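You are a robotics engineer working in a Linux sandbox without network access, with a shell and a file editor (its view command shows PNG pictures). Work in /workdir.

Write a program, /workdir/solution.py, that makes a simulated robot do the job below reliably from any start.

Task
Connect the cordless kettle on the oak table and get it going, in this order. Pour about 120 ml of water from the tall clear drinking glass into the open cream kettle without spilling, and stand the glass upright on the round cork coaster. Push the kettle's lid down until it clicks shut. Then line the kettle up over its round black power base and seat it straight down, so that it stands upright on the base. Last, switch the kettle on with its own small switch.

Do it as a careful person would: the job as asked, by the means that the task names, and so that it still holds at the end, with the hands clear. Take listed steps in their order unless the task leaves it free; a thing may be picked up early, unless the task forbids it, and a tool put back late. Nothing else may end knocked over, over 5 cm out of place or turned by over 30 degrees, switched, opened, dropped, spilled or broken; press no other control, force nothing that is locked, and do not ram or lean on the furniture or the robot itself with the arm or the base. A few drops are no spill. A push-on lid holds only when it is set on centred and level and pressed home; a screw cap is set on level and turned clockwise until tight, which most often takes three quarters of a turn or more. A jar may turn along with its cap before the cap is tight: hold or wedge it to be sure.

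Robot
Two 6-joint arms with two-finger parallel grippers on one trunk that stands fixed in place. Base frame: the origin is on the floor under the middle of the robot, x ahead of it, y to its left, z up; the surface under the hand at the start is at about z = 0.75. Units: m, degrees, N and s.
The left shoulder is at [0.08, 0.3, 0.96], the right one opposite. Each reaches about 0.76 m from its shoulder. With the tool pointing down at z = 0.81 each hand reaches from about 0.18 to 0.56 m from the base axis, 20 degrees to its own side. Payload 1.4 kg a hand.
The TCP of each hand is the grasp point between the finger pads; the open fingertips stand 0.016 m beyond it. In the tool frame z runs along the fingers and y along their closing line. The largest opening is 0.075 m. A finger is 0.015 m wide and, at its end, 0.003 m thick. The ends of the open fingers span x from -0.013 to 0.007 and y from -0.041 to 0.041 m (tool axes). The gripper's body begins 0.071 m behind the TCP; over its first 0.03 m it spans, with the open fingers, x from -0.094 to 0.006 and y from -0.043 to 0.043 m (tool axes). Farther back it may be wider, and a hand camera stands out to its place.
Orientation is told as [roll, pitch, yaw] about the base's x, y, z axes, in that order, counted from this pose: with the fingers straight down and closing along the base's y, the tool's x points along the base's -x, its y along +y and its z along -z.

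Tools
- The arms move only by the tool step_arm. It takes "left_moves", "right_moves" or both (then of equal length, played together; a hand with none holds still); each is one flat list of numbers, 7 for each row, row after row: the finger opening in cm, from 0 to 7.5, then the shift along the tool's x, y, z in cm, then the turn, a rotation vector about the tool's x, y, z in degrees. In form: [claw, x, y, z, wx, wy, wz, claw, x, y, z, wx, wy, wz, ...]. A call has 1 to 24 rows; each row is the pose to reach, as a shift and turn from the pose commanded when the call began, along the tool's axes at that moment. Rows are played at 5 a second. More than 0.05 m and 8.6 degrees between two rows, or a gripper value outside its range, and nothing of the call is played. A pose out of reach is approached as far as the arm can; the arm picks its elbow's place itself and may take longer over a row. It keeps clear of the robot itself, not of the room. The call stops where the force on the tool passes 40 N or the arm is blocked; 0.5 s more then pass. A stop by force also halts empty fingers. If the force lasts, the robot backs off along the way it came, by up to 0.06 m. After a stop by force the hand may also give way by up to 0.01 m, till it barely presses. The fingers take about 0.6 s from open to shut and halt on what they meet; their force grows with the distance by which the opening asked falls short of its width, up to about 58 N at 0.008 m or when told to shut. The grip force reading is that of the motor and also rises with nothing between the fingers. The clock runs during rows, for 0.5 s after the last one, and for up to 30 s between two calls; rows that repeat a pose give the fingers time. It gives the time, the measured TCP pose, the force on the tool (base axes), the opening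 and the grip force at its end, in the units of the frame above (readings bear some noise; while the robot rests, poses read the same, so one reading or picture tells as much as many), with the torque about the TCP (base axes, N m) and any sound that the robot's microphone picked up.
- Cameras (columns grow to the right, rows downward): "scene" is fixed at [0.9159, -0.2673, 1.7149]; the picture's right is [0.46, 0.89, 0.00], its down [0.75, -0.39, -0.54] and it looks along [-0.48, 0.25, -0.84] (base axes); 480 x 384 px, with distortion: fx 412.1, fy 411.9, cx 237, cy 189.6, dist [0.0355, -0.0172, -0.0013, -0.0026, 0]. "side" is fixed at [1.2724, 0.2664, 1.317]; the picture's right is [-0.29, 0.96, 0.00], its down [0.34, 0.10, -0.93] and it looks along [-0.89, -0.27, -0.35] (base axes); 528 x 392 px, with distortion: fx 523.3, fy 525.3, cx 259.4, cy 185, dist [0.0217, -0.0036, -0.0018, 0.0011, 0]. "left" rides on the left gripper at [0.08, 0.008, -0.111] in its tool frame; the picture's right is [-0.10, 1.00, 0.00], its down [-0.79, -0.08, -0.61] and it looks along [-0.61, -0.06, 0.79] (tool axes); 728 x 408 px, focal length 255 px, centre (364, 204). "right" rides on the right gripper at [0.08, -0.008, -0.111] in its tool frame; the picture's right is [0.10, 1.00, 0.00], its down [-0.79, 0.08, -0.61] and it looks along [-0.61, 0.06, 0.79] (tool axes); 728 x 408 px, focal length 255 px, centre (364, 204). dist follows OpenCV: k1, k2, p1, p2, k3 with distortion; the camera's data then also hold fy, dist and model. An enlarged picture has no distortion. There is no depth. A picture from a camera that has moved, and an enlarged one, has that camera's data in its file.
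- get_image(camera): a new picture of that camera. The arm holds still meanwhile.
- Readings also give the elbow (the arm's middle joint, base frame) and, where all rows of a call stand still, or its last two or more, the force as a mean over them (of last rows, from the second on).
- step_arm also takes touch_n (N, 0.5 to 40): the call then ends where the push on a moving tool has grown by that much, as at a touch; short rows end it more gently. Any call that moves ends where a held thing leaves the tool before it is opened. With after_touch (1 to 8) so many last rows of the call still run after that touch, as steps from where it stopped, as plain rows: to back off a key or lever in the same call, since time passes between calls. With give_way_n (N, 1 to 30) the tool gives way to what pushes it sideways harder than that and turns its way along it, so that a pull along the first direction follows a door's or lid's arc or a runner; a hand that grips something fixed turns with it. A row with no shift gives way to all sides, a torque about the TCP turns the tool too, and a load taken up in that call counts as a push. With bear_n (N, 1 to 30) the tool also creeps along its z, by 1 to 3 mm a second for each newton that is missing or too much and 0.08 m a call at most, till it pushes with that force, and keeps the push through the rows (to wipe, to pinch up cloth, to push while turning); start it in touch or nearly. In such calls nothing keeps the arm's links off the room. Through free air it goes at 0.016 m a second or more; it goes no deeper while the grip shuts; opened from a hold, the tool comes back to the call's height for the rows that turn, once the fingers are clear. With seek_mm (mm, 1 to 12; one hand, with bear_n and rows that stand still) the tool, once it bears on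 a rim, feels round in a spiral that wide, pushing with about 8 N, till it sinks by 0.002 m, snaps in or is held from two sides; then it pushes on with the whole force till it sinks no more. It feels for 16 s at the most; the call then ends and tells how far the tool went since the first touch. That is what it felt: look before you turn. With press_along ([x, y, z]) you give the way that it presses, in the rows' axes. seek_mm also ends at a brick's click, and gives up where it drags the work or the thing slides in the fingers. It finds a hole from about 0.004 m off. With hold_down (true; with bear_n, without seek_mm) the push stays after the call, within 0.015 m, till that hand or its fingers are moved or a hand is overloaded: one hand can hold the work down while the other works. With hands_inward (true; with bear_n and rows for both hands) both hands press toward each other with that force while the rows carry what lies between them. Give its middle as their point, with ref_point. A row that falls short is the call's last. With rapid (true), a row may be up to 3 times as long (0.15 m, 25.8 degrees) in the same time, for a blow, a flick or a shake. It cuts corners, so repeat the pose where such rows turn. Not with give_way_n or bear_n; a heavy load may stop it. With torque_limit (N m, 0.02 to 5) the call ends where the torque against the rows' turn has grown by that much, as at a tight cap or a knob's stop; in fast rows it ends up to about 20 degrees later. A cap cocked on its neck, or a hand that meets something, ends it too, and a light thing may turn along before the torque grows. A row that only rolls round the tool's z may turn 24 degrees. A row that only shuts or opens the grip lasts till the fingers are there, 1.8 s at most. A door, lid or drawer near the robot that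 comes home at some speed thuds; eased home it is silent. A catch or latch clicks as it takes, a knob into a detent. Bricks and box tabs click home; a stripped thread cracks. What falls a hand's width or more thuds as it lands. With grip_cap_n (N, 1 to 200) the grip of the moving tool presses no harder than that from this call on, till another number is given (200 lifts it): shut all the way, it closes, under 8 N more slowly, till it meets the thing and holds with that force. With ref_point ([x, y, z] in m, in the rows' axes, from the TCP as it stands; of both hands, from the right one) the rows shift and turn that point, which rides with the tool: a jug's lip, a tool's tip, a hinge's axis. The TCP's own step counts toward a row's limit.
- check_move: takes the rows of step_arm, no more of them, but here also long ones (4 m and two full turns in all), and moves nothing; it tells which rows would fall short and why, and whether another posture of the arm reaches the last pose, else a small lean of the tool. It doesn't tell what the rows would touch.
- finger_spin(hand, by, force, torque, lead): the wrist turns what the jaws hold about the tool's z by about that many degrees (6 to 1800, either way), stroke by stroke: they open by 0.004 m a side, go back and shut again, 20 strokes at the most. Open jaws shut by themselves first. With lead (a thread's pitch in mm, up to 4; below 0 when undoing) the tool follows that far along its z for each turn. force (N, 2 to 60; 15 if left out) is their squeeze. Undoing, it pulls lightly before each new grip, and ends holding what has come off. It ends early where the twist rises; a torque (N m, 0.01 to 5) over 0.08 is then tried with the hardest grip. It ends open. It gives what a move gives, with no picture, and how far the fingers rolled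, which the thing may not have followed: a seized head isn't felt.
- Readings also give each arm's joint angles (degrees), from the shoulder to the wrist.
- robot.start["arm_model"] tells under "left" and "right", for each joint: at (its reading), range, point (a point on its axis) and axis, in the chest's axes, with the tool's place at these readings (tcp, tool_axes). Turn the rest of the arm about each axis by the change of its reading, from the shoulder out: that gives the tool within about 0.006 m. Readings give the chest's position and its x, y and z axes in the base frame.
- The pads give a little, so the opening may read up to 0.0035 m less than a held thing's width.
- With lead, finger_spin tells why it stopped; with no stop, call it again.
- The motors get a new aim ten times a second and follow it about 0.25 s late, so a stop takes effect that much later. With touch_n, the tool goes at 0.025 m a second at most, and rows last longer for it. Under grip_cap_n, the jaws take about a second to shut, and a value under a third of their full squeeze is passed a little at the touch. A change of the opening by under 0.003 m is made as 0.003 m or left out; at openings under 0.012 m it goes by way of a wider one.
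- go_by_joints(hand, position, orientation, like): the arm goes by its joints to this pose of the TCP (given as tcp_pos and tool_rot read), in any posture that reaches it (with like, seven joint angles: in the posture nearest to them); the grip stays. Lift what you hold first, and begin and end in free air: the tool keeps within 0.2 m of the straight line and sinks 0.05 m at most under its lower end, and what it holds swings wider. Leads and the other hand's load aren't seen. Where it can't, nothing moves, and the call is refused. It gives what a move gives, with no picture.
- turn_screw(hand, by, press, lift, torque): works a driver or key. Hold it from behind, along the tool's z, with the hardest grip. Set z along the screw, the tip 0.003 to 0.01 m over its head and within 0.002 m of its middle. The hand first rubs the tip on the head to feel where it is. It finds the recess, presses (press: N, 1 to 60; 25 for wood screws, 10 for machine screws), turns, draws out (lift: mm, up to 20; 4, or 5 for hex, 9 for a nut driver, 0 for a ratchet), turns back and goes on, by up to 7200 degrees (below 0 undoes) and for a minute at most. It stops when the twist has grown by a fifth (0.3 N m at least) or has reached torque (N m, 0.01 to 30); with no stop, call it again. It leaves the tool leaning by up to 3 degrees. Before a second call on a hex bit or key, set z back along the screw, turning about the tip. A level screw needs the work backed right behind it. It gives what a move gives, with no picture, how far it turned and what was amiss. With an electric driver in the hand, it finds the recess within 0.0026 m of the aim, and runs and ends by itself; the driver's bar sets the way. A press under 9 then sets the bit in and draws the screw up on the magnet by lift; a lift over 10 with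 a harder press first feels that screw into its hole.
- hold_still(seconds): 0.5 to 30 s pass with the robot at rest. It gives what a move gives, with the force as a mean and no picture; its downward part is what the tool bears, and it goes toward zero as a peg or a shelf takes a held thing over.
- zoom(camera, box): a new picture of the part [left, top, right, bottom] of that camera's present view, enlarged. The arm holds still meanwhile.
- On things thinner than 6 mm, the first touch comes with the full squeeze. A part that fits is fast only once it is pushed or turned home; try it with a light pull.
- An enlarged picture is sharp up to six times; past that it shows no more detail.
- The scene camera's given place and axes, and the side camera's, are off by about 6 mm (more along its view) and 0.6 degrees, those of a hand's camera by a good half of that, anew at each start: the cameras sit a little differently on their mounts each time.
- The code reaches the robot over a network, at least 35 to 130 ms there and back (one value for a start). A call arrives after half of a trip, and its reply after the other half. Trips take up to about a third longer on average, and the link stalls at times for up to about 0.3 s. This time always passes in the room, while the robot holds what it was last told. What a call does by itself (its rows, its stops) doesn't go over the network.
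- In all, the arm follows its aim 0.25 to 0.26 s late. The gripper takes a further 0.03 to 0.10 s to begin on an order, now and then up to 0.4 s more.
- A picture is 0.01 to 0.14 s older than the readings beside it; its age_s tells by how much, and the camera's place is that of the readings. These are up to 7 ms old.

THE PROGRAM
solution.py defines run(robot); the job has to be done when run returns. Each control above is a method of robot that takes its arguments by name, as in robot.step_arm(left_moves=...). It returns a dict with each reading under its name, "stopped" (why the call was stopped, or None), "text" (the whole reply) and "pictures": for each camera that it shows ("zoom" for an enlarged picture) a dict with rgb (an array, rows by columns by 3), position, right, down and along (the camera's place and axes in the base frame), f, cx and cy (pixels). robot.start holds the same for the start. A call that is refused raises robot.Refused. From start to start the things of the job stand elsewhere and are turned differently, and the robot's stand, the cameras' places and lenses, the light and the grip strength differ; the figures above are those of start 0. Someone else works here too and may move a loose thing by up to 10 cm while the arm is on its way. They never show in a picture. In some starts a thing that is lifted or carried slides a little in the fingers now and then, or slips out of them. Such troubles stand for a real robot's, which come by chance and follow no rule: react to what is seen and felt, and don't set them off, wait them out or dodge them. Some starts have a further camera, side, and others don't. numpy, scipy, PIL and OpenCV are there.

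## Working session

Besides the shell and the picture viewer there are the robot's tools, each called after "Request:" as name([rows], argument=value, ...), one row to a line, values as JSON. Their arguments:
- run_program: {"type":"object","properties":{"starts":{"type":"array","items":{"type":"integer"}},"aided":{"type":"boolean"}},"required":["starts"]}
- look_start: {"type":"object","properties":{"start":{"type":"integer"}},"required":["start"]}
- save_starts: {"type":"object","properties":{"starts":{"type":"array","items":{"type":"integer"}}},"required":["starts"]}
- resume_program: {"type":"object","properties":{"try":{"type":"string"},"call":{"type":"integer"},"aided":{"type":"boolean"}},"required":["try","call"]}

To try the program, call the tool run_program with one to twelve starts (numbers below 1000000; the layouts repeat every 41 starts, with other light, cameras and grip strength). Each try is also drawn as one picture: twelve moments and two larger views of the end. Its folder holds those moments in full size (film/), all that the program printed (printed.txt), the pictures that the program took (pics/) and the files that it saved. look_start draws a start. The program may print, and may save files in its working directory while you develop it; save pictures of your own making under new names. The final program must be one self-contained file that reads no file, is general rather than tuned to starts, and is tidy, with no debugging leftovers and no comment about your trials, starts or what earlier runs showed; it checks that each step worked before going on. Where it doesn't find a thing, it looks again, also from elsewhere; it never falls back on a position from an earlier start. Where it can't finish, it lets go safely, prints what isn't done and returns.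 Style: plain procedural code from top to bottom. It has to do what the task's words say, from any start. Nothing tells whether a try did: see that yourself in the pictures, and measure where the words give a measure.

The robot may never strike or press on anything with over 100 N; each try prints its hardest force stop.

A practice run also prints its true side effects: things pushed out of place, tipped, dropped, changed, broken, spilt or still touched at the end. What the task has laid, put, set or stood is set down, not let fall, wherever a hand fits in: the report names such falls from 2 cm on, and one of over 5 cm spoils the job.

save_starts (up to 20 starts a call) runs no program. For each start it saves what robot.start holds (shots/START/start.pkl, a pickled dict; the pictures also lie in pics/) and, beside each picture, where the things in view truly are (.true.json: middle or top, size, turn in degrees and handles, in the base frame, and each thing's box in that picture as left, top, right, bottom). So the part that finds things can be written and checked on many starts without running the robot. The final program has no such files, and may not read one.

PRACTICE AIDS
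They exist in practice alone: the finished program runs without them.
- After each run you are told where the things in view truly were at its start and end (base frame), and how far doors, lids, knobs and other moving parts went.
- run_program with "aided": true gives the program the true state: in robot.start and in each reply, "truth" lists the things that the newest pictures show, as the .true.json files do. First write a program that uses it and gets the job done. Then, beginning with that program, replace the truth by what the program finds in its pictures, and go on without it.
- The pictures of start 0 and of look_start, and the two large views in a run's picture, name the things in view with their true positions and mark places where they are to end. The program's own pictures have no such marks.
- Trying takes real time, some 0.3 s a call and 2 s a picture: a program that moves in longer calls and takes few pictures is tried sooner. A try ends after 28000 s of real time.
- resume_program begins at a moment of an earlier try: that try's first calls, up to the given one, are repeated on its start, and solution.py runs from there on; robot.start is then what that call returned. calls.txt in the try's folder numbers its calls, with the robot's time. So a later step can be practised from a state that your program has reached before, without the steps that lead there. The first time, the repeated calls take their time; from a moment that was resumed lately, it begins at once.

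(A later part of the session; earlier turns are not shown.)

```bash
cd /workdir; cat src/p3* src/p4*
```

```text
# ---------------------------------------------------------------- clearance

BULK = {"glass": (GLASS_RADIUS, GLASS_HEIGHT), "coaster": (0.05, COASTER_HEIGHT),
        "base": (0.091, BASE_RIM), "bowl": (0.046, 0.095)}
CENTRE = {"glass": (0, 0, 0.06), "kettle": (0.01, 0, 0.09)}
SHELL = {"glass": rings(*[(GLASS_RADIUS, z) for z in np.linspace(0, GLASS_HEIGHT, 7)], count=8),
         "kettle": np.vstack([rings((0.079, 0), (0.076, 0.06), (0.069, 0.12), (0.061, 0.196), count=14),
                              HANDLE_PATH + [HANDLE_RADIUS, 0, 0], [(-0.076, 0, 0.19)],
                              place(SWITCH, np.array([(0.014, -0.012, 0), (0.014, 0.012, 0)]))])}


def from_cylinder(points, radius, low, high):
    out = np.hypot(points[..., 0], points[..., 1]) - radius
    over = np.maximum(low - points[..., 2], points[..., 2] - high)
    return np.hypot(np.maximum(out, 0), np.maximum(over, 0)) + np.minimum(np.maximum(out, over), 0)


def from_segment(points, a, b):
    a, b = np.array(a), np.array(b)
    share = np.clip((points - a) @ (b - a) / np.sum((b - a) ** 2), 0, 1)
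    return np.linalg.norm(points - a - share[..., None] * (b - a), axis=-1)


def from_thing(name, T, points):
    points = place(inv(T), points)
    if name != "kettle":
        return from_cylinder(points, BULK[name][0], 0, BULK[name][1])
    on_lid = place(inv(lid_pose(now["lid"])), points)
    gaps = [from_cylinder(points, np.interp(points[..., 2], [0.03, 0.196], [0.078, 0.06]), 0, KETTLE_HEIGHT),
            from_segment(points, (-0.05, 0, 0.183), (-0.064, 0, 0.188)) - 0.012,
            from_segment(points, SWITCH[:3, 3] * [0.6, 0.6, 1], SWITCH[:3, 3]) - 0.013,
            np.maximum(from_cylinder(on_lid, 0.0585, 0.192, 0.204), -0.042 - on_lid[..., 0]),
            from_cylinder(on_lid + [0.011, 0, 0], 0.013, 0.2, 0.226)]
    bends = HANDLE_PATH[[0, 2, 4, 5, 7, 9]]
    return np.min(gaps + [from_segment(points, a, b) - HANDLE_RADIUS for a, b in zip(bends, bends[1:])], 0)


def from_arm(hand, q, points):
    _, elbow, wrist, tool = [stand(hand) @ T for T in links(hand, q)]
    hub, palm, camera = place(tool, np.array([(-0.0442, 0, -0.1664), (-0.0442, 0, -0.07), (0.087, 0, -0.119)]))
    shoulder, elbow, wrist, tool = [T[:3, 3] for T in (arm_root(hand), elbow, wrist, tool)]
    limbs = [(shoulder, elbow, 0.055), (elbow, wrist, 0.05), (wrist, hub, 0.06),
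             (hub, palm, 0.07), (palm, tool, 0.05), (palm, camera, 0.03)]
    return np.min([from_segment(points, a, b) - radius for a, b, radius in limbs], 0)


def from_room(hand, points):
    """Distance from the trunk, the wall with its plugs, the table's crowded ends and the other arm."""
    x, y, z = np.moveaxis(points, -1, 0)
    wall, other = now["wall"], other_hand(hand)
    return np.min([np.maximum(x - 0.166, z - 0.857), np.hypot(x - 0.01, y) - 0.045,
                   from_cylinder(np.stack([x - 0.06, np.abs(y) - 0.3, z], -1), 0.064, 0.8, 0.995),
                   wall - y, from_segment(points, (0.3, wall - 0.015, 0.89), (0.8, wall - 0.015, 0.89)) - 0.03,
                   np.max([y + 0.49, z - 0.97, 0.27 - x], 0), np.max([0.7 - x, z - 0.9, 0.05 - y], 0),
                   from_arm(other, true_joints(other), points)], 0)


def other_hand(hand):
    return "left" if hand == "right" else "right"


def margin(hand, q, opening, touching=None, grip=None, weight=0.0):
    """The least room that an arm has at true joint angles, to things and to its joints' ends.

    The fingers may touch the thing named. With a grip, the tool's pose on it, that thing rides along.
    """
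    tool = tool_at(hand, q)
    centres, radii = arm_balls(hand, q)
    fingers = place(tool, np.vstack([finger_points(opening, side) for side in (-1, 1)]))
    points = np.concatenate([centres[..., 2:, :], fingers], -2)
    radii = np.r_[radii[2:], np.zeros(fingers.shape[-2])]
    gaps = [points[..., 2] - TABLE - radii]
    if grip is not None:
        points = np.concatenate([points, place(tool @ inv(grip), SHELL[touching])], -2)
        radii = np.r_[radii, np.zeros(len(SHELL[touching]))]
    gaps.append(from_room(hand, points) - radii)
    for name in now["known"]:
        if name != touching:
            gaps.append(from_thing(name, pose(name), points) - radii)
        elif grip is None:
            gaps.append(from_thing(name, pose(name), points[..., radii > 0, :]) - radii[radii > 0])
    turns = joint_room(q - joint_zeros(hand))
    if weight:
        turns = np.minimum(turns, joint_room(q - joint_zeros(hand) - weight * sag_of(hand, q, touching, grip)))
    for shunned in now["shunned"][hand]:
        turns = np.minimum(turns, np.linalg.norm(q - shunned, axis=-1) - 12 * DEG)
    return np.minimum(np.concatenate(gaps, -1).min(-1), 0.008 + 0.2 * turns)


def sag_of(hand, q, name, grip):
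    return sag_per_newton(hand, q, place(inv(grip), np.array([CENTRE[name]]))[0])


def sinkage(hand, poses, name, grip, weight):
    """How far the tool trails its aim when it carries a thing at these poses."""
    q = joints_for(hand, poses @ grip)
    lag = tool_at(hand, q - weight * sag_of(hand, q, name, grip)) - tool_at(hand, q)
    return np.linalg.norm(lag[..., :3, 3], axis=-1)


def room_at(hand, poses, *how):
    return margin(hand, joints_for(hand, poses), *how)


def supposing(name, T, plan, *arguments):
    """What a plan gives if a thing stood at T."""
    kept, now["x"] = now["x"], now["x"].copy()
    now["x"][SLOT[name]] = six_of(T)
    result = plan(*arguments)
    now["x"] = kept
    return result


def rate(hand, paths, *how):
    """A merit for each path of tool poses, which grows with its room; -1 where it is too tight."""
    room = np.concatenate([room_at(hand, part, *how) for part in np.array_split(paths, len(paths) // 100 + 1)])
    merit = np.minimum(room.min(1), 0.015) + 0.2 * np.minimum(room, 0.04).mean(1)
    return np.where(room.min(1) > 0.003, merit, -1)


# ---------------------------------------------------------------- moving

FINGERS_DOWN = np.diag([-1.0, 1.0, -1.0])


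def call(name, **arguments):
    reply = getattr(now["robot"], name)(**arguments)
    if "left_tcp_pos" in reply:
        now["reply"] = reply
    now["clicks"] += sum("heard" in words and "click" in words for words in reply["text"].splitlines())
    return reply


def read_pose(hand):
    T = at(*now["reply"][hand + "_tcp_pos"])
    T[:3, :3] = Rotation.from_euler("xyz", now["reply"][hand + "_tool_rot"], True).as_matrix() @ FINGERS_DOWN
    return T


def play(hand, aims):
    """Send commanded poses as the rows of one call."""
    first = now["aim"][hand]
    rows = [np.r_[100 * now["opening"][hand], 100 * (inv(first) @ T)[:3, 3], turn_between(first, T) / DEG]
            for T in aims]
    reply = call("step_arm", **{hand + "_moves": np.concatenate(rows).tolist()})
    now["aim"][hand] = aims[-1]
    if reply["stopped"]:
        now["aim"][hand], now["trim"][hand] = read_pose(hand), np.zeros(6)
        take_up_aim(hand)
        raise RuntimeError(f"the {hand} arm stopped: {reply['stopped']}")
    return "would meet" not in reply["text"]


def set_opening(hand, opening):
    now["opening"][hand] = opening
    play(hand, [now["aim"][hand]])


def drive(hand, path, step=0.04, angle=8 * DEG, sag=0.0):
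    """Take an arm through true joint angles, easing in and out and aiming off by its trim and sag."""
    path = np.atleast_2d(path)
    now["wanted"][hand] = path[-1]
    path = np.vstack([solve_arm(hand, now["aim"][hand]), path - joint_zeros(hand) + now["trim"][hand] - sag])
    fine = np.linspace(0, len(path) - 1, 20 * len(path))
    path = np.array([np.interp(fine, np.arange(len(path)), column) for column in path.T]).T
    poses = links(hand, path)[3]
    steps = inv(poses[:-1]) @ poses[1:]
    rows = np.r_[0, np.cumsum(np.maximum(np.linalg.norm(steps[:, :3, 3], axis=1) / step,
                                         Rotation.from_matrix(steps[:, :3, :3]).magnitude() / angle))]
    calls = int(rows[-1] / 22) + 1
    count = int(rows[-1] / calls) + 3
    speeds = np.minimum(np.minimum(np.arange(count) + 1, count - np.arange(count)), 3)
    for done in range(calls):
        marks = (done + np.cumsum(speeds) / speeds.sum()) * rows[-1] / calls
        free = play(hand, links(hand, np.array([np.interp(marks, rows, column) for column in path.T]).T)[3])
    if not free and np.linalg.norm(tool_at(hand, now["wanted"][hand]) - tool_pose(hand), axis=0)[3] > 0.02:
        now["shunned"][hand].append(now["wanted"][hand])
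        take_up_aim(hand)
        raise RuntimeError(f"the {hand} arm comes too near to the robot")


def move(hand, goal, step=0.02):
    """Take the empty hand along a straight line."""
    drive(hand, joints_for(hand, line(tool_pose(hand), goal)), step, 6 * DEG)


def learn_trim(hand):
    """From now on aim off by what the last move has fallen short; gives that shortfall at the TCP."""
    lacking = now["wanted"][hand] - true_joints(hand)
    now["trim"][hand] = now["trim"][hand] + np.clip(lacking, -2.5 * DEG, 2.5 * DEG)
    return np.linalg.norm(tool_at(hand, now["wanted"][hand])[:3, 3] - tool_pose(hand)[:3, 3])


def take_up_aim(hand):
    """Make sure that the pose which the robot holds as commanded is the one that is noted here."""
    T, q, held = read_pose(hand), read_joints(hand), now["held"]
    if holds(hand) and still_held():
        T = links(hand, np.clip(q - held["weight"] * sag_of(hand, q, held["name"], held["grip"]), LOWEST, HIGHEST))[3]
    turns = Rotation.from_matrix(T[:3, :3] @ FINGERS_DOWN).as_euler("xyz", True)
    call("go_by_joints", hand=hand, position=T[:3, 3].tolist(), orientation=turns.tolist(),
         like=list(now["reply"][hand + "_joint angles"]))
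    now["aim"][hand] = T


def route(hand, nodes):
    """The cheapest way by straight joint moves from the first node to the second; tight spots cost dearly."""
    opening = max(now["opening"][hand], read_opening(hand))
    room = margin(hand, nodes, opening)
    least = min(0.015, room[:2].min() - 0.003)
    nodes = nodes[room >= least]
    a, b = np.triu_indices(len(nodes), 1)
    shares = np.linspace(0, 1, 18)[:, None]
    between = nodes[a, None] + shares * (nodes[b] - nodes[a])[:, None]
    room = np.concatenate([margin(hand, part, opening) for part in np.array_split(between, len(a) // 100 + 1)])
    lengths = np.linalg.norm((nodes[b] - nodes[a]) * [1, 1, 1, 0.5, 0.5, 0.3], axis=1)
    costs = np.zeros((len(nodes), len(nodes)))
    costs[a, b] = (room.min(1) >= least) * (0.1 + lengths * (1 + np.mean((0.04 / np.maximum(room, 0.008)) ** 2, 1)))
    next_node = dijkstra(costs, directed=False, indices=1, return_predecessors=True)[1]
    order = [0]
    while order[-1] > 1 or len(order) == 1:
        order.append(next_node[order[-1]])
    return nodes[order[1:]] if order[-1] == 1 else None


def travel(hand, goal, opening):
    """Take the empty hand to a pose, by a way that keeps clear of everything."""
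    for _ in range(2):
        present, wanted = [margin(hand, true_joints(hand), width) for width in (read_opening(hand), opening)]
        if present < 0.002 or wanted < min(0.01, present - 0.002):
            back_off(hand, opening)
    now["opening"][hand], now["trim"][hand] = opening, np.zeros(6)
    ends = np.array([tool_pose(hand), goal])
    nearby = [at(z=up) @ ends @ at(z=-back) for up, back in ((0, 0), (0.06, 0), (0, 0.06), (0.08, 0.06), (0.16, 0.04))]
    poses = np.concatenate(nearby + [survey_poses(hand)])
    x, y, z, heading, down = np.random.default_rng(0).uniform(
        (0.2, -0.1, 1.0, -1.6, 0.2), (0.55, 0.42, 1.25, 0.8, 1.2), (30, 5)).T
    aloft = at(x, y * HANDS[hand], z) @ pointing(heading * HANDS[hand], down)
    for nodes in (poses, np.concatenate([poses, aloft])):
        way = route(hand, joints_for(hand, nodes))
        if way is not None:
            break
    else:
        raise RuntimeError(f"the {hand} arm finds no free way")
    for q in way:
        drive(hand, q)
    if np.linalg.norm(read_pose(hand)[:3, 3] - now["aim"][hand][:3, 3]) > 0.02:
        take_up_aim(hand)
        drive(hand, way[-1])


def back_off(hand, opening):
    """Draw the hand some centimetres away from what it is at, to where its fingers can take this opening."""
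    T = tool_pose(hand)
    level = unit(T[:3, 2] * [1, 1, 0])
    ways = [-T[:3, 2], -level, (0, 0, 1), unit([0, 0, 1] - level), unit([0, 0, 2.5] - level)]
    poses = at(*np.moveaxis(np.array(ways)[:, None] * np.linspace(0.012, 0.06, 5)[:, None], -1, 0)) @ T
    room = room_at(hand, poses, read_opening(hand))
    merit = 4 * np.minimum(room, 0.012).mean(1) + np.minimum(room[:, -1], 0.02)
    move(hand, poses[np.argmax(merit + np.minimum(room_at(hand, poses[:, -1], opening), 0.03)), -1])


def survey_poses(hand):
    """Poses above all things from which a hand's camera overlooks its side of the table."""
    spots = {"left": [(0.25, 0.29, 1.085, -20, 60), (0.22, 0.17, 1.09, -10, 56)],
             "right": [(0.25, -0.29, 1.085, 20, 60), (0.25, -0.41, 1.06, 26, 50)]}
    return np.array([at(x, y, z) @ pointing(heading * DEG, down * DEG) for x, y, z, heading, down in spots[hand]])


def rise(hand):
    """Lift a hand straight up from where it starts, tipping it no more than its wrist needs."""
    T = tool_pose(hand)
    for height in (T[2, 3] + 0.07, 1.02):
        poses = at(*T[:2, 3], height) @ pointing(0, np.arange(90, 50, -3) * DEG)
        move(hand, poses[np.argmax(joint_room(joints_for(hand, poses)) > 0)], 0.04)
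    take_up_aim(hand)
    drive(hand, joints_for(hand, survey_poses(hand)[0]))


# ---------------------------------------------------------------- looking

# The parts of the table in which the things are searched, as two corners each.
AREAS = {"kettle": ((0.3, -0.22), (0.72, 0.4)), "base": ((0.27, 0.08), (0.72, 0.5)),
         "coaster": ((0.33, -0.46), (0.8, 0.0)), "bowl": ((0.25, -0.5), (0.65, -0.15)),
         "glass": ((0.22, -0.45), (0.78, 0.03))}
MIDDLE = {"kettle": (0.13, 0.22), "base": (0.01, 0.16), "coaster": (0.0, 0.13), "glass": (0.09, 0.14)}


def look(camera, around=None, radius=None):
    """A new view from a camera: all that it sees, or enlarged around a point."""
    if around is None:
        view = make_view(camera, call("get_image", camera=camera)["pictures"][camera])
        if read_opening(camera) > WIDEST - 0.001:
            take_in(dict(view, free=np.ones_like(view["free"]), maps={}), "fingers")
            view["free"] = free_of_robot(view)
        return view
    whole = dict(now["whole"][camera], joints={hand: read_joints(hand) for hand in HANDS})
    spot = place(inv(camera_pose(whole)), np.array([around]))[0]
    size = np.array(whole["rgb"].shape[1::-1])
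    half = np.minimum(size * np.maximum(radius * whole["f"][0] / np.linalg.norm(spot) / size[1], 1 / 12), size / 2)
    middle = np.clip(to_pixels(whole, spot), half, size - half)
    box = np.r_[middle - half, middle + half].round().astype(int).tolist()
    return make_view(camera, call("zoom", camera=camera, box=box)["pictures"]["zoom"])


def fixed_cameras():
    return [camera for camera in ("scene", "side") if camera in now["whole"]]


def look_at(name, cameras, more=0.0):
    height, radius = MIDDLE[name]
    return [look(camera, (pose(name) @ at(z=height))[:3, 3], radius + more) for camera in cameras]


def survey(names):
    """Find these things from above the table, with a second try from other places."""
    for spot in range(2):
        for hand in HANDS:
            if not holds(hand):
                travel(hand, survey_poses(hand)[spot], WIDEST)
        views = [look(hand) for hand in HANDS] + [look("right", (0.47, -0.2, 0.82), 0.2)]
        for camera in fixed_cameras():
            views += [look(camera, (0.5, -0.22, 0.82), 0.25), look(camera, (0.5, 0.15, 0.87), 0.3)]
        near = {name: pose(name)[:2, 3] + [[-0.14], [0.14]] for name in now["known"] if spot == 0}
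        names = [name for name in names if not find(name, views, *near.get(name, AREAS[name]))]
        if set(names) <= {"bowl"}:
            return
    raise RuntimeError("not found: " + ", ".join(names))


def know_all():
    missing = [name for name in AREAS if name not in now["known"]]
    if set(missing) - {"bowl"}:
        survey(missing)


def convincing(merits):
    return max(merits) > SURE and sum(merits) > SURE


def observe(name, views):
    """Update a standing thing from new views, and from more if need be; gives how far it has gone."""
    before, views = pose(name), list(views)
    loosen(name, spread([0.0015, 0.0015, 0], [0, 0, name == "kettle"]))
    merits = [take_in(view, name) for view in views]
    for camera in list(HANDS) + fixed_cameras():
        if not convincing(merits) and all(view["camera"] != camera for view in views):
            views += look_at(name, [camera], 0.1)
            merits.append(take_in(views[-1], name))
    if not convincing(merits) and not find(name, views, before[:2, 3] - 0.13, before[:2, 3] + 0.13):
        raise RuntimeError(f"the {name} is not where it was")
    return apart(before, pose(name)) + 0.1 * abs(wrap(yaw_of(before) - yaw_of(pose(name))))


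def watch(hand, name, T, other_poses):
    """Bring the idle hand's camera to see a thing at T, out of the way of the other hand at the given poses."""
    target = (T @ at(z=MIDDLE[name][0]))[:3, 3]
    x, y, z, dip = grid([0.2, 0.26, 0.32, 0.42], HANDS[hand] * np.array([-0.04, 0.03, 0.1, 0.17, 0.25]),
                        [0.98, 1.04, 1.1, 1.17], np.array([12, 18]) * DEG)
    eyes = np.c_[x, y, z][:, None]
    down = np.arctan2(z - target[2], np.hypot(target[0] - x, target[1] - y))
    poses = at(x, y, z) @ pointing(np.arctan2(target[1] - y, target[0] - x), down + dip) @ at(*-CAMERA_SPOT)
    rays = eyes + np.linspace(0.05, 0.7, 12)[:, None] * (target - eyes)
    centres, radii = arm_balls(hand, joints_for(hand, poses))
    centres, radii = np.concatenate([centres, poses[:, None, :3, 3]], 1), np.r_[radii, 0.05]
    other = other_hand(hand)
    busy = joints_for(other, np.asarray(other_poses))
    room = np.min([room_at(hand, poses, WIDEST)] + [(from_arm(other, q, centres) - radii).min(1) / 2 for q in busy], 0)
    gaps = [from_thing(thing, pose(thing), rays) for thing in {"kettle", "bowl"} & now["known"]]
    sight = np.min(gaps + [from_arm(other, busy[-1], rays)], (0, 2))
    merit = np.minimum(sight, 0.04) - 0.03 * np.abs(down - 38 * DEG) - 0.05 * np.linalg.norm(target - eyes[:, 0], axis=1)
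    travel(hand, poses[np.argmax(merit - 5 * np.maximum(0.025 - room, 0))], WIDEST)


# ---------------------------------------------------------------- holding

def holds(hand):
    return now["held"] is not None and now["held"]["hand"] == hand


def reach(hand, name, ways, opening):
    """Bring the tool to the last of some poses on a thing, looking at the thing from each of them."""
    travel(hand, pose(name) @ ways[0], opening)
    now["way_out"][hand] = inv(ways[-1]) @ ways[0]
    for way in list(ways[1:]) + [ways[-1]]:
        if observe(name, [look(hand)]) > 0.025:
            raise RuntimeError(f"the {name} has been moved")
        learn_trim(hand)
        move(hand, pose(name) @ way, 0.015)


def grasp(hand, name, opening, width):
    """Shut the fingers and check by their gap that they hold the thing."""
    set_opening(hand, 0.0)
    now["held"] = {"hand": hand, "name": name, "grip": inv(pose(name)) @ tool_pose(hand), "home": pose(name),
                   "opening": opening, "width": width, "weight": 0.0}
    if not still_held():
        raise RuntimeError(f"the fingers have missed the {name}")


def still_held():
    return abs(read_opening(now["held"]["hand"]) - now["held"]["width"]) < 0.006


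def follow(slide=0.001, degrees=0.5):
    """Tie the held thing to its hand in the estimate; it may have slid and turned that much between the pads."""
    hand, name, grip = [now["held"][key] for key in ("hand", "name", "grip")]
    nudges = 1e-5 * np.vstack([np.zeros(SIZE + 6), np.eye(SIZE + 6)])
    x = now["x"] + nudges[:, :SIZE]
    tools = stand(hand, x) @ links(hand, read_joints(hand) + x[:, SLOT[hand]][:, :6])[3]
    sixes = np.array([six_of(T) for T in tools @ pose_of(nudges[:, SIZE:]) @ inv(grip)])
    J = wrap(sixes[1:] - sixes[0]).T / 1e-5
    A = np.eye(SIZE)
    A[SLOT[name]] = J[:, :SIZE]
    slip = J[:, SIZE:] * spread([slide, 0.3 * slide, slide], [0.4 * degrees, degrees, 0.4 * degrees])
    now["x"] = now["x"].copy()
    now["x"][SLOT[name]] = sixes[0]
    now["P"] = A @ now["P"] @ A.T + 1e-12 * np.eye(SIZE)
    now["P"][SLOT[name], SLOT[name]] += slip @ slip.T


def observe_held(views):
    """Update from new views how the held thing lies in the hand."""
    held = now["held"]
    before = now["x"], now["P"]
    for drop, slide, degrees in ((0, 0.004, 3), (0.005, 0.012, 8), (0.035, 0.012, 8)):
        now.update(x=before[0].copy(), P=before[1].copy())
        loosen(held["hand"], np.r_[np.full(6, 0.2 * DEG), np.zeros(12)])
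        follow(slide, degrees)
        now["x"][SLOT[held["name"]]][2] -= drop
        merits = [take_in(view, held["name"]) for view in views]
        if convincing(merits):
            held["grip"] = inv(pose(held["name"])) @ tool_pose(held["hand"])
            return
    now.update(x=before[0], P=before[1])
    raise RuntimeError(f"the {held['name']} is not seen in the hand")


def carry(poses, weights=None, step=0.03, angle=6 * DEG):
    """Take the held thing through some poses, aiming off for the weight that the arm bears at each."""
    held = now["held"]
    hand = held["hand"]
    weights = np.broadcast_to(held["weight"] if weights is None else weights, len(poses))
    q = joints_for(hand, np.asarray(poses) @ held["grip"])
    held["weight"] = weights[-1]
    drive(hand, q, step, angle, sag_of(hand, q, held["name"], held["grip"]) * weights[:, None])
    if not still_held():
        raise RuntimeError(f"the {held['name']} has slipped from the fingers")
    follow()


def upright(T):
    return at(*T[:3, 3]) @ rot(2, yaw_of(T))


def lift(height, weight):
    rise_by = np.linspace(0, 1, 10)
    carry(at(z=height * rise_by) @ upright(pose(now["held"]["name"])), weight * np.minimum(0.2 + 1.3 * rise_by, 1),
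          0.012, 2.5 * DEG)


def carry_paths(start, goal):
    """Ways from one upright pose to another: straight or bowed, turning early or late."""
    dx, dy, up, late = [a[:, None] for a in grid([0, -0.06, 0.06], [0, -0.06, 0.06], [0, 0.05, 0.12], [1, 0.5, 2])]
    t = np.linspace(0, 1, 15)[1:]
    bow = 4 * t * (1 - t)
    x, y, z = start[:3, 3, None] + t * (goal - start)[:3, 3, None]
    turn = wrap(yaw_of(goal) - yaw_of(start))
    paths = at(x + bow * dx, y + bow * dy, z + bow * up) @ rot(2, yaw_of(start) + turn * t ** late)
    return paths, (0.02 * np.hypot(dx, dy) + 0.05 * up + 0.0003 * (late != 1))[:, 0]


def way_to(goal):
    """The best way for the held thing to an upright pose."""
    held = now["held"]
    paths, costs = carry_paths(upright(pose(held["name"])), goal)
    merits = rate(held["hand"], paths @ held["grip"], held["width"], held["name"], held["grip"], held["weight"])
    if merits.max() < 0:
        raise RuntimeError(f"there is no free way for the {held['name']}")
    return paths[np.argmax(merits - costs)]


def set_down(goal):
    """Lower the held thing straight onto its place, until that bears all its weight."""
    height = pose(now["held"]["name"])[2, 3] - goal[2, 3]
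    heights, shares = np.r_[np.linspace(0.8, 0, 5) * height, np.zeros(5)], np.r_[np.ones(5), np.linspace(0.8, 0, 5)]
    carry(at(z=heights) @ goal, now["held"]["weight"] * shares, 0.007, 2 * DEG)


def draw_back(hand):
    if now["way_out"][hand] is not None:
        way_out, now["way_out"][hand] = now["way_out"][hand], None
        move(hand, tool_pose(hand) @ way_out)


def let_go():
    """Ease the arm, open the fingers and draw them back the way they came."""
    held = now["held"]
    hand = held["hand"]
    follow()
    now["held"], now["trim"][hand] = None, np.zeros(6)
    stands_at(held["name"], pose(held["name"]), 0.006, 4)
    drive(hand, true_joints(hand))
    set_opening(hand, held["opening"])
    draw_back(hand)
```

```bash
cd /workdir; head -330 src/p5*
```

```text
# ---------------------------------------------------------------- the kettle's place

# With its handle to the left, the kettle is open to the right hand and handy for the left one.
HANDY = at(0.48, 0.02, TABLE) @ rot(2, 95 * DEG)


def sliding_grips():
    """Ways onto the handle and the rim for sliding the kettle round, with opening, width and a cost."""
    aside, down = grid(np.arange(-60, 61, 15) * DEG, np.array([30, 45]) * DEG)
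    handle = at(0.123, 0, 0.11) @ pointing(np.pi + aside, down) @ at(z=0.002)
    grips = [(grip @ at(z=[-0.075, -0.035, 0]), 0.05, 0.023, 0.001 * abs(turn)) for grip, turn in zip(handle, aside)]
    for side in (-1, 1) * (now["lid"] > 0):
        rim = rot(2, side * 142 * DEG) @ at(0.058, 0, 0.184) @ rot(1, -6 * DEG) @ pointing(-side * np.pi / 2, 40 * DEG)
        grips.append((at(z=np.array([0.07, 0.04, 0])) @ rim, 0.04, 0.009, 0.005))
    return grips


def awkwardness(T):
    crowding = sum(np.maximum(0.19 - apart(T, pose(name)), 0) for name in ("glass", "coaster"))
    return 0.03 * np.abs(wrap(yaw_of(T) - yaw_of(HANDY))) + 0.15 * apart(T, HANDY) + 0.25 * crowding


def best_stroke(least_gain):
    """The hand, grip and path that bring the kettle nearest to its handy place in one go."""
    K = pose("kettle")
    spots = np.vstack([HANDY[:2, 3] + [(0, 0), (0.04, 0), (-0.04, 0), (0, 0.04), (0.04, 0.04), (-0.04, 0.04)], K[:2, 3]])
    spot, share = grid(np.arange(len(spots)), [1, 0.8, 0.55, 0.3])
    t = np.linspace(0, 1, 9)[1:]
    x, y = K[:2, 3, None, None] + (spots[spot] - K[:2, 3]).T[..., None] * t
    paths = at(x, y, TABLE) @ rot(2, yaw_of(K) + wrap(yaw_of(HANDY) - yaw_of(K)) * share[:, None] * t)
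    gains = awkwardness(K) - awkwardness(paths[:, -1])
    paths, gains = paths[gains > least_gain], gains[gains > least_gain]
    best = (0.0, None)
    for hand in HANDS:
        for ways, opening, width, cost in sliding_grips() * (len(paths) > 0):
            merits = rate(hand, (K @ ways)[None], opening, "kettle")
            if merits[0] > 0:
                merits = np.minimum(merits, rate(hand, paths @ ways[-1], width, "kettle", ways[-1]))
                merits = np.minimum(merits, rate(hand, paths[:, -1:] @ ways[0], opening, "kettle", ways[0]))
                merits = np.where(merits > 0, merits + gains - cost - 0.004 * (hand == "right"), -1)
                if merits.max() > best[0]:
                    best = merits.max(), (hand, ways, opening, width, paths[merits.argmax()])
    return best[1]


def make_handy(needs):
    """Slide the kettle round on the table until the arms have room for all that is still to come."""
    for strokes_left in range(4, -1, -1):
        least = min(plan()[0] for plan in needs)
        stroke = best_stroke(0.002 if least < 0.004 else 0.007) if least < 0.012 and strokes_left else None
        if stroke is None:
            break
        hand, ways, opening, width, path = stroke
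        reach(hand, "kettle", ways, opening)
        grasp(hand, "kettle", opening, width)
        carry(path, 0.0, 0.012, 4 * DEG)
        if tilt_of(pose("kettle")) > 2.5 * DEG:
            carry([at(*pose("kettle")[:2, 3], TABLE) @ rot(2, yaw_of(pose("kettle")))], 0.0, 0.006, 2 * DEG)
        let_go()
        observe("kettle", [look(hand)] + look_at("kettle", [other_hand(hand)]))
        travel(hand, survey_poses(hand)[0], WIDEST)
    if least < 0:
        raise RuntimeError("the kettle cannot be brought to a handy place")


# ---------------------------------------------------------------- pouring

WANTED_DROP = 120e-6 / (np.pi * BORE ** 2)
FULL_GLASS, WATER_PER_METRE = 4.7, 9810 * np.pi * BORE ** 2  # newtons
# The ways onto the glass, the best first: the hand comes level or from above, to one of several grips.
GLASS_WAYS = [at(-np.array(back), 0, height + np.array(up)) @ pointing(0, down * DEG)
              for back, up in (([0.075, 0.04, 0], [0, 0, 0]), ([0.03, 0.02, 0], [0.105, 0.045, 0]))
              for height, down in ((0.1, 24), (0.105, 28), (0.115, 32), (0.095, 20))]
HEADINGS = np.arange(-80, 91, 7) * DEG
# At each tilt of the glass: how far its lip is past the kettle's middle, and how high over the rim.
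POUR_TILTS = np.array([0, 30, 50, 62, 75, 91]) * DEG
POUR_LIP = [-0.1, -0.085, -0.055, -0.022, -0.02, -0.02], [0.06, 0.06, 0.06, 0.048, 0.04, 0.04]


def pour_poses(toward, spin, tilt):
    past, over = [np.interp(tilt, POUR_TILTS, values) for values in POUR_LIP]
    lip = at(*pose("kettle")[:3, 3]) @ rot(2, toward) @ at(past, 0, KETTLE_HEIGHT + over)
    return lip @ rot(1, tilt) @ at(-GLASS_RADIUS, 0, -GLASS_HEIGHT) @ rot(2, spin)


def plan_pour(grip):
    """The merit of the best way to pour, its direction, and how the hand is turned against that."""
    toward, spin = grid(np.arange(60, 131, 7) * DEG, np.arange(-55, -4, 10) * DEG)
    poses = pour_poses(toward[:, None], spin[:, None], POUR_TILTS)
    merits = rate("right", poses @ grip, 2 * GLASS_RADIUS, "glass", grip, FULL_GLASS)
    merits = np.minimum(merits, 2 * (0.047 - sinkage("right", poses[:, -2], "glass", grip, FULL_GLASS)))
    best = np.argmax(merits - 0.003 * np.abs(spin + 30 * DEG) - 0.001 * np.abs(toward - 100 * DEG))
    return merits[best], toward[best], spin[best]


def glass_merits(T, ways):
    """For each of HEADINGS, how well the hand can take the glass at T, or leave it there."""
    spots, grip = at(*T[:3, 3]) @ rot(2, HEADINGS)[:, None], ways[-1]
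    empty = supposing("glass", T, rate, "right", spots @ ways, WIDEST, "glass")
    laden = rate("right", at(z=np.array([0.025, 0.04])) @ spots @ grip, 2 * GLASS_RADIUS, "glass", grip, FULL_GLASS)
    return np.minimum(empty, laden)


def over_coaster(ways):
    """The merit of the best way to hold the glass just over the coaster, and that pose."""
    top = pose("coaster") @ at(z=COASTER_HEIGHT)
    merits, poses = glass_merits(top, ways), at(*top[:2, 3], top[2, 3] + 0.028) @ rot(2, HEADINGS)
    best = np.argmax(merits - 0.001 * np.abs(HEADINGS - 40 * DEG))
    return merits[best], poses[best]


def on_show(grip):
    """A free pose in which the glass is held up to the left hand's camera."""
    x, y, z, heading = grid([0.41, 0.37, 0.45, 0.5], [-0.17, -0.13, -0.22, -0.27], [0.06, 0.12], [60, 45, 30])
    poses = at(x, y, TABLE + z) @ rot(2, heading * DEG)
    merits = rate("right", poses[:, None] @ grip, 2 * GLASS_RADIUS, "glass", grip, FULL_GLASS)
    return poses[np.argmax(merits - 0.03 * np.linalg.norm(poses[:, :3, 3] - poses[0, :3, 3], axis=1) + 1e-5 * heading)]


def plan_glass(to_pour=True):
    """The merit, heading and ways for taking the glass, such that they suit the coaster and the pouring too."""
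    options = []
    for rank, ways in enumerate(GLASS_WAYS):
        merit, goal = over_coaster(ways)
        if to_pour:
            merit, goal = min(merit, plan_pour(ways[-1])[0]), on_show(ways[-1])
        merits = np.minimum(glass_merits(pose("glass"), ways), merit + 0.003)
        options += [(merit - 0.0007 * rank - 0.001 * abs(heading - yaw_of(goal)), heading, ways, goal)
                    for merit, heading in zip(merits, HEADINGS) if merit > 0]
    for option in sorted(options, key=lambda option: -option[0]):
        _, heading, ways, goal = option
        paths = carry_paths(at(*pose("glass")[:2, 3], TABLE + 0.03) @ rot(2, heading), goal)[0]
        if rate("right", paths @ ways[-1], 2 * GLASS_RADIUS, "glass", ways[-1], FULL_GLASS).max() > 0:
            return option
    return -1, None, None, None


def look_at_hold(highest=0.128):
    """Correct the grip's height if the right camera shows that the glass has slid down; gives that view."""
    view, held = look("right"), now["held"]
    rim, clear = rim_between_fingers(view, *held["grip"][2, 3] + np.array([0.008, 0.072]))
    if clear > 0.18:
        held["grip"] = at(z=GLASS_HEIGHT - rim) @ held["grip"]
        follow()
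    if held["grip"][2, 3] > highest:
        raise RuntimeError("the glass has slid down in the fingers")
    return view


def take_glass(to_pour):
    """Set the left hand to watch, then take the glass with the right one and lift it."""
    merit, heading, ways, goal = plan_glass(to_pour)
    if merit < 0:
        raise RuntimeError("there is no way to take the glass")
    stops = list(at(*pose("glass")[:3, 3]) @ rot(2, heading) @ ways)
    if to_pour:
        stops += list(pour_poses(*plan_pour(ways[-1])[1:], POUR_TILTS) @ ways[-1])
    watch("left", "glass", goal, stops + [goal @ ways[-1]])
    now["x"][SLOT["glass"]][5] = heading
    reach("right", "glass", ways, WIDEST)
    grasp("right", "glass", WIDEST, 0.059)
    lift(0.035, glass_weight())
    look_at_hold()


def glass_weight():
    return FULL_GLASS - WATER_PER_METRE * (now["full"] - now["level"])


def wedges():
    """Tilts of the glass, and the levels at which the water stops running out at them."""
    tilts, x = np.linspace(60, 89, 200)[:, None] * DEG, np.linspace(-BORE, BORE, 200)
    depth = GLASS_HEIGHT - GLASS_FLOOR + 0.003 / np.cos(tilts) - (BORE - x) * np.tan(tilts)
    levels = GLASS_FLOOR + np.average(np.maximum(depth, 0), 1, np.sqrt(np.maximum(BORE ** 2 - x ** 2, 0)))
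    return tilts[:, 0], np.minimum.accumulate(levels)


def tilt_that_keeps(level):
    tilts, levels = wedges()
    return np.interp(-level, -levels, tilts)


def read_level(cameras, lowest, highest, enough):
    """The water's level by one camera after another until it is clear enough; None if none shows it."""
    readings = []
    for camera in cameras:
        if sum(weight for _, weight in readings) < enough:
            level, clear = water_level(look_at("glass", [camera])[0], lowest, highest)
            readings += [(level, clear - 0.06)] * int(clear > 0.08)
    if not readings:
        return None
    levels, weights = np.array(sorted(readings)).T
    return levels[np.searchsorted(np.cumsum(weights), weights.sum() / 2)]


def level_at_first():
    """Read the level in the standing glass; if it does not show, take one hand after the other nearer."""
    level = read_level(["right", "left"] + fixed_cameras(), 0.058, 0.14, 0.4)
    for hand in HANDS:
        if level is None:
            watch(hand, "glass", pose("glass"), [tool_pose(other_hand(hand))])
            observe("glass", [look(hand)])
            level = read_level([hand], 0.058, 0.14, 0.4)
            travel(hand, survey_poses(hand)[0], WIDEST)
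    if level is None:
        raise RuntimeError("the water's level is not to be seen")
    return level


def level_in_hand(expected, doubt):
    """Hold the glass up to the left camera, let the water come to rest and read its level, if it shows."""
    now["trim"]["right"] = np.zeros(6)
    carry(way_to(on_show(now["held"]["grip"])))
    call("hold_still", seconds=2.5)
    observe_held([look_at_hold()] + look_at("glass", ["left"]))
    level = read_level(["left"] + fixed_cameras(), expected - doubt, expected + doubt, 0.12)
    return expected if level is None else level


def tip_glass(toward, spin, tilt):
    """Tip the glass over the kettle, wait while the water runs, and right it again."""
    before, slow = glass_weight(), min(tilt_that_keeps(now["level"]) - 3 * DEG, tilt - 3 * DEG)
    after = FULL_GLASS - WATER_PER_METRE * WANTED_DROP
    try:
        carry(pour_poses(toward, spin, np.linspace(0, slow, 16)))
        ahead = np.clip(slow - tilt_of(pose("glass")), -4 * DEG, 4 * DEG)
        aims = np.linspace(slow, tilt + ahead - 0.7 * DEG, 8)
        carry(pour_poses(toward, spin, aims), np.linspace(before, after, 8), 0.004, 1 * DEG)
        for _ in range(5):
            call("hold_still", seconds=1.0)
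            follow()
            lacking = tilt - tilt_of(pose("glass"))
            if lacking < 0.25 * DEG:
                break
            aims = aims[-1:] + min(lacking, 1.5 * DEG)
            carry(pour_poses(toward, spin, aims), None, 0.004, 1 * DEG)
        call("hold_still", seconds=2.0)
    finally:
        follow()
        now["tipped"] = tilt_of(pose("glass"))
        now["level"] = min(now["level"], np.interp(now["tipped"] - now["lag"], *wedges()))
        if still_held():
            carry(pour_poses(toward, spin, np.linspace(now["tipped"], 0, 16)), glass_weight())


def pour():
    """Pour in a few goes, reading the level after each and learning from it how far to tip."""
    if now["full"] is None:
        see_lid()
        if now["lid"] == 0:
            raise RuntimeError("the kettle is not open")
        now["full"] = now["level"] = level_at_first()
    make_handy([plan_glass, plan_lid, plan_carry])
    take_glass(True)
    for _ in range(7):
        if now["tipped"] is None:
            now["full"] = now["level"] = level_in_hand(now["level"], 0.007)
        else:
            now["level"] = level_in_hand(now["level"], 0.016)
            now["lag"] = np.clip(now["tipped"] - tilt_that_keeps(now["level"]), -2 * DEG, 5 * DEG)
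        goal = now["full"] - WANTED_DROP
        if now["level"] < goal + 0.0025:
            print(f"Poured about {(now['full'] - now['level']) / WANTED_DROP * 120:.0f} ml.")
            return
        for _ in range(4):
            merit, toward, spin = plan_pour(now["held"]["grip"])
            if merit < 0:
                raise RuntimeError("there is no room to pour")
            carry(way_to(pour_poses(toward, spin, 0.0)))
            look_at_hold()
            if observe("kettle", look_at("kettle", ["left"])) < 0.015:
                tip_glass(toward, spin, tilt_that_keeps(goal + (0.001 if now["tipped"] else 0.01)) + now["lag"])
                break
    raise RuntimeError("the water is not down to its mark")


def plan_coaster():
    grip = now["held"]["grip"]
    merit, goal = over_coaster(np.array([grip @ now["way_out"]["right"], grip]))
    if merit < 0:
        raise RuntimeError("the coaster is out of reach")
    return goal


def stand_glass():
    """Stand the glass in the middle of the coaster, and see that it is there."""
    if now["held"] is None:
        if apart(pose("glass"), pose("coaster")) < 0.014:
            return
        take_glass(False)
    else:
        goal = plan_coaster()
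        watch("left", "coaster", goal, np.array([pose("glass"), goal]) @ now["held"]["grip"])
        observe("coaster", look_at("coaster", ["left"]))
    for _ in range(4):
        goal = plan_coaster()
        carry(way_to(goal))
        views = [look_at_hold(GLASS_HEIGHT)] + look_at("glass", ["left"], 0.04)
        observe_held(views)
        moved = observe("coaster", views)
        learn_trim("right")
        if moved < 0.015:
            break
    # The soft arm reaches a little farther out as it comes down.
    spot = pose("coaster")[:2, 3] - 0.005 * unit((pose("coaster") - arm_root("right"))[:2, 3])
    set_down(at(*spot, TABLE + COASTER_HEIGHT - 0.001) @ rot(2, yaw_of(goal)))
    let_go()
    views = [look("right")] + look_at("glass", ["left"], 0.04)
    observe("coaster", views)
    observe("glass", views)
    if apart(pose("glass"), pose("coaster")) > 0.014:
        raise RuntimeError("the glass is not in the middle of the coaster")
    travel("right", survey_poses("right")[0], WIDEST)


# ---------------------------------------------------------------- the lid

def best_of(paths, opening, cost):
    """The merit of the best of some paths on the kettle for the left hand, and that path."""
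    merits = rate("left", pose("kettle") @ paths, opening, "kettle")
    best = np.argmax(merits - cost)
    return merits[best], paths[best]


def plan_lid():
    """Both fingertips come up behind the open lid and push it along its arc."""
    aside, down = grid(np.arange(-40, 41, 10) * DEG, np.array([30, 40, 50]) * DEG)
    spots = lid_pose(LID_OPEN - np.array([0, 0, 8, 16, 24]) * DEG) @ at(-0.02, 0, 0.204 + np.array([0.07, 0.025, 0, 0, 0]))
```

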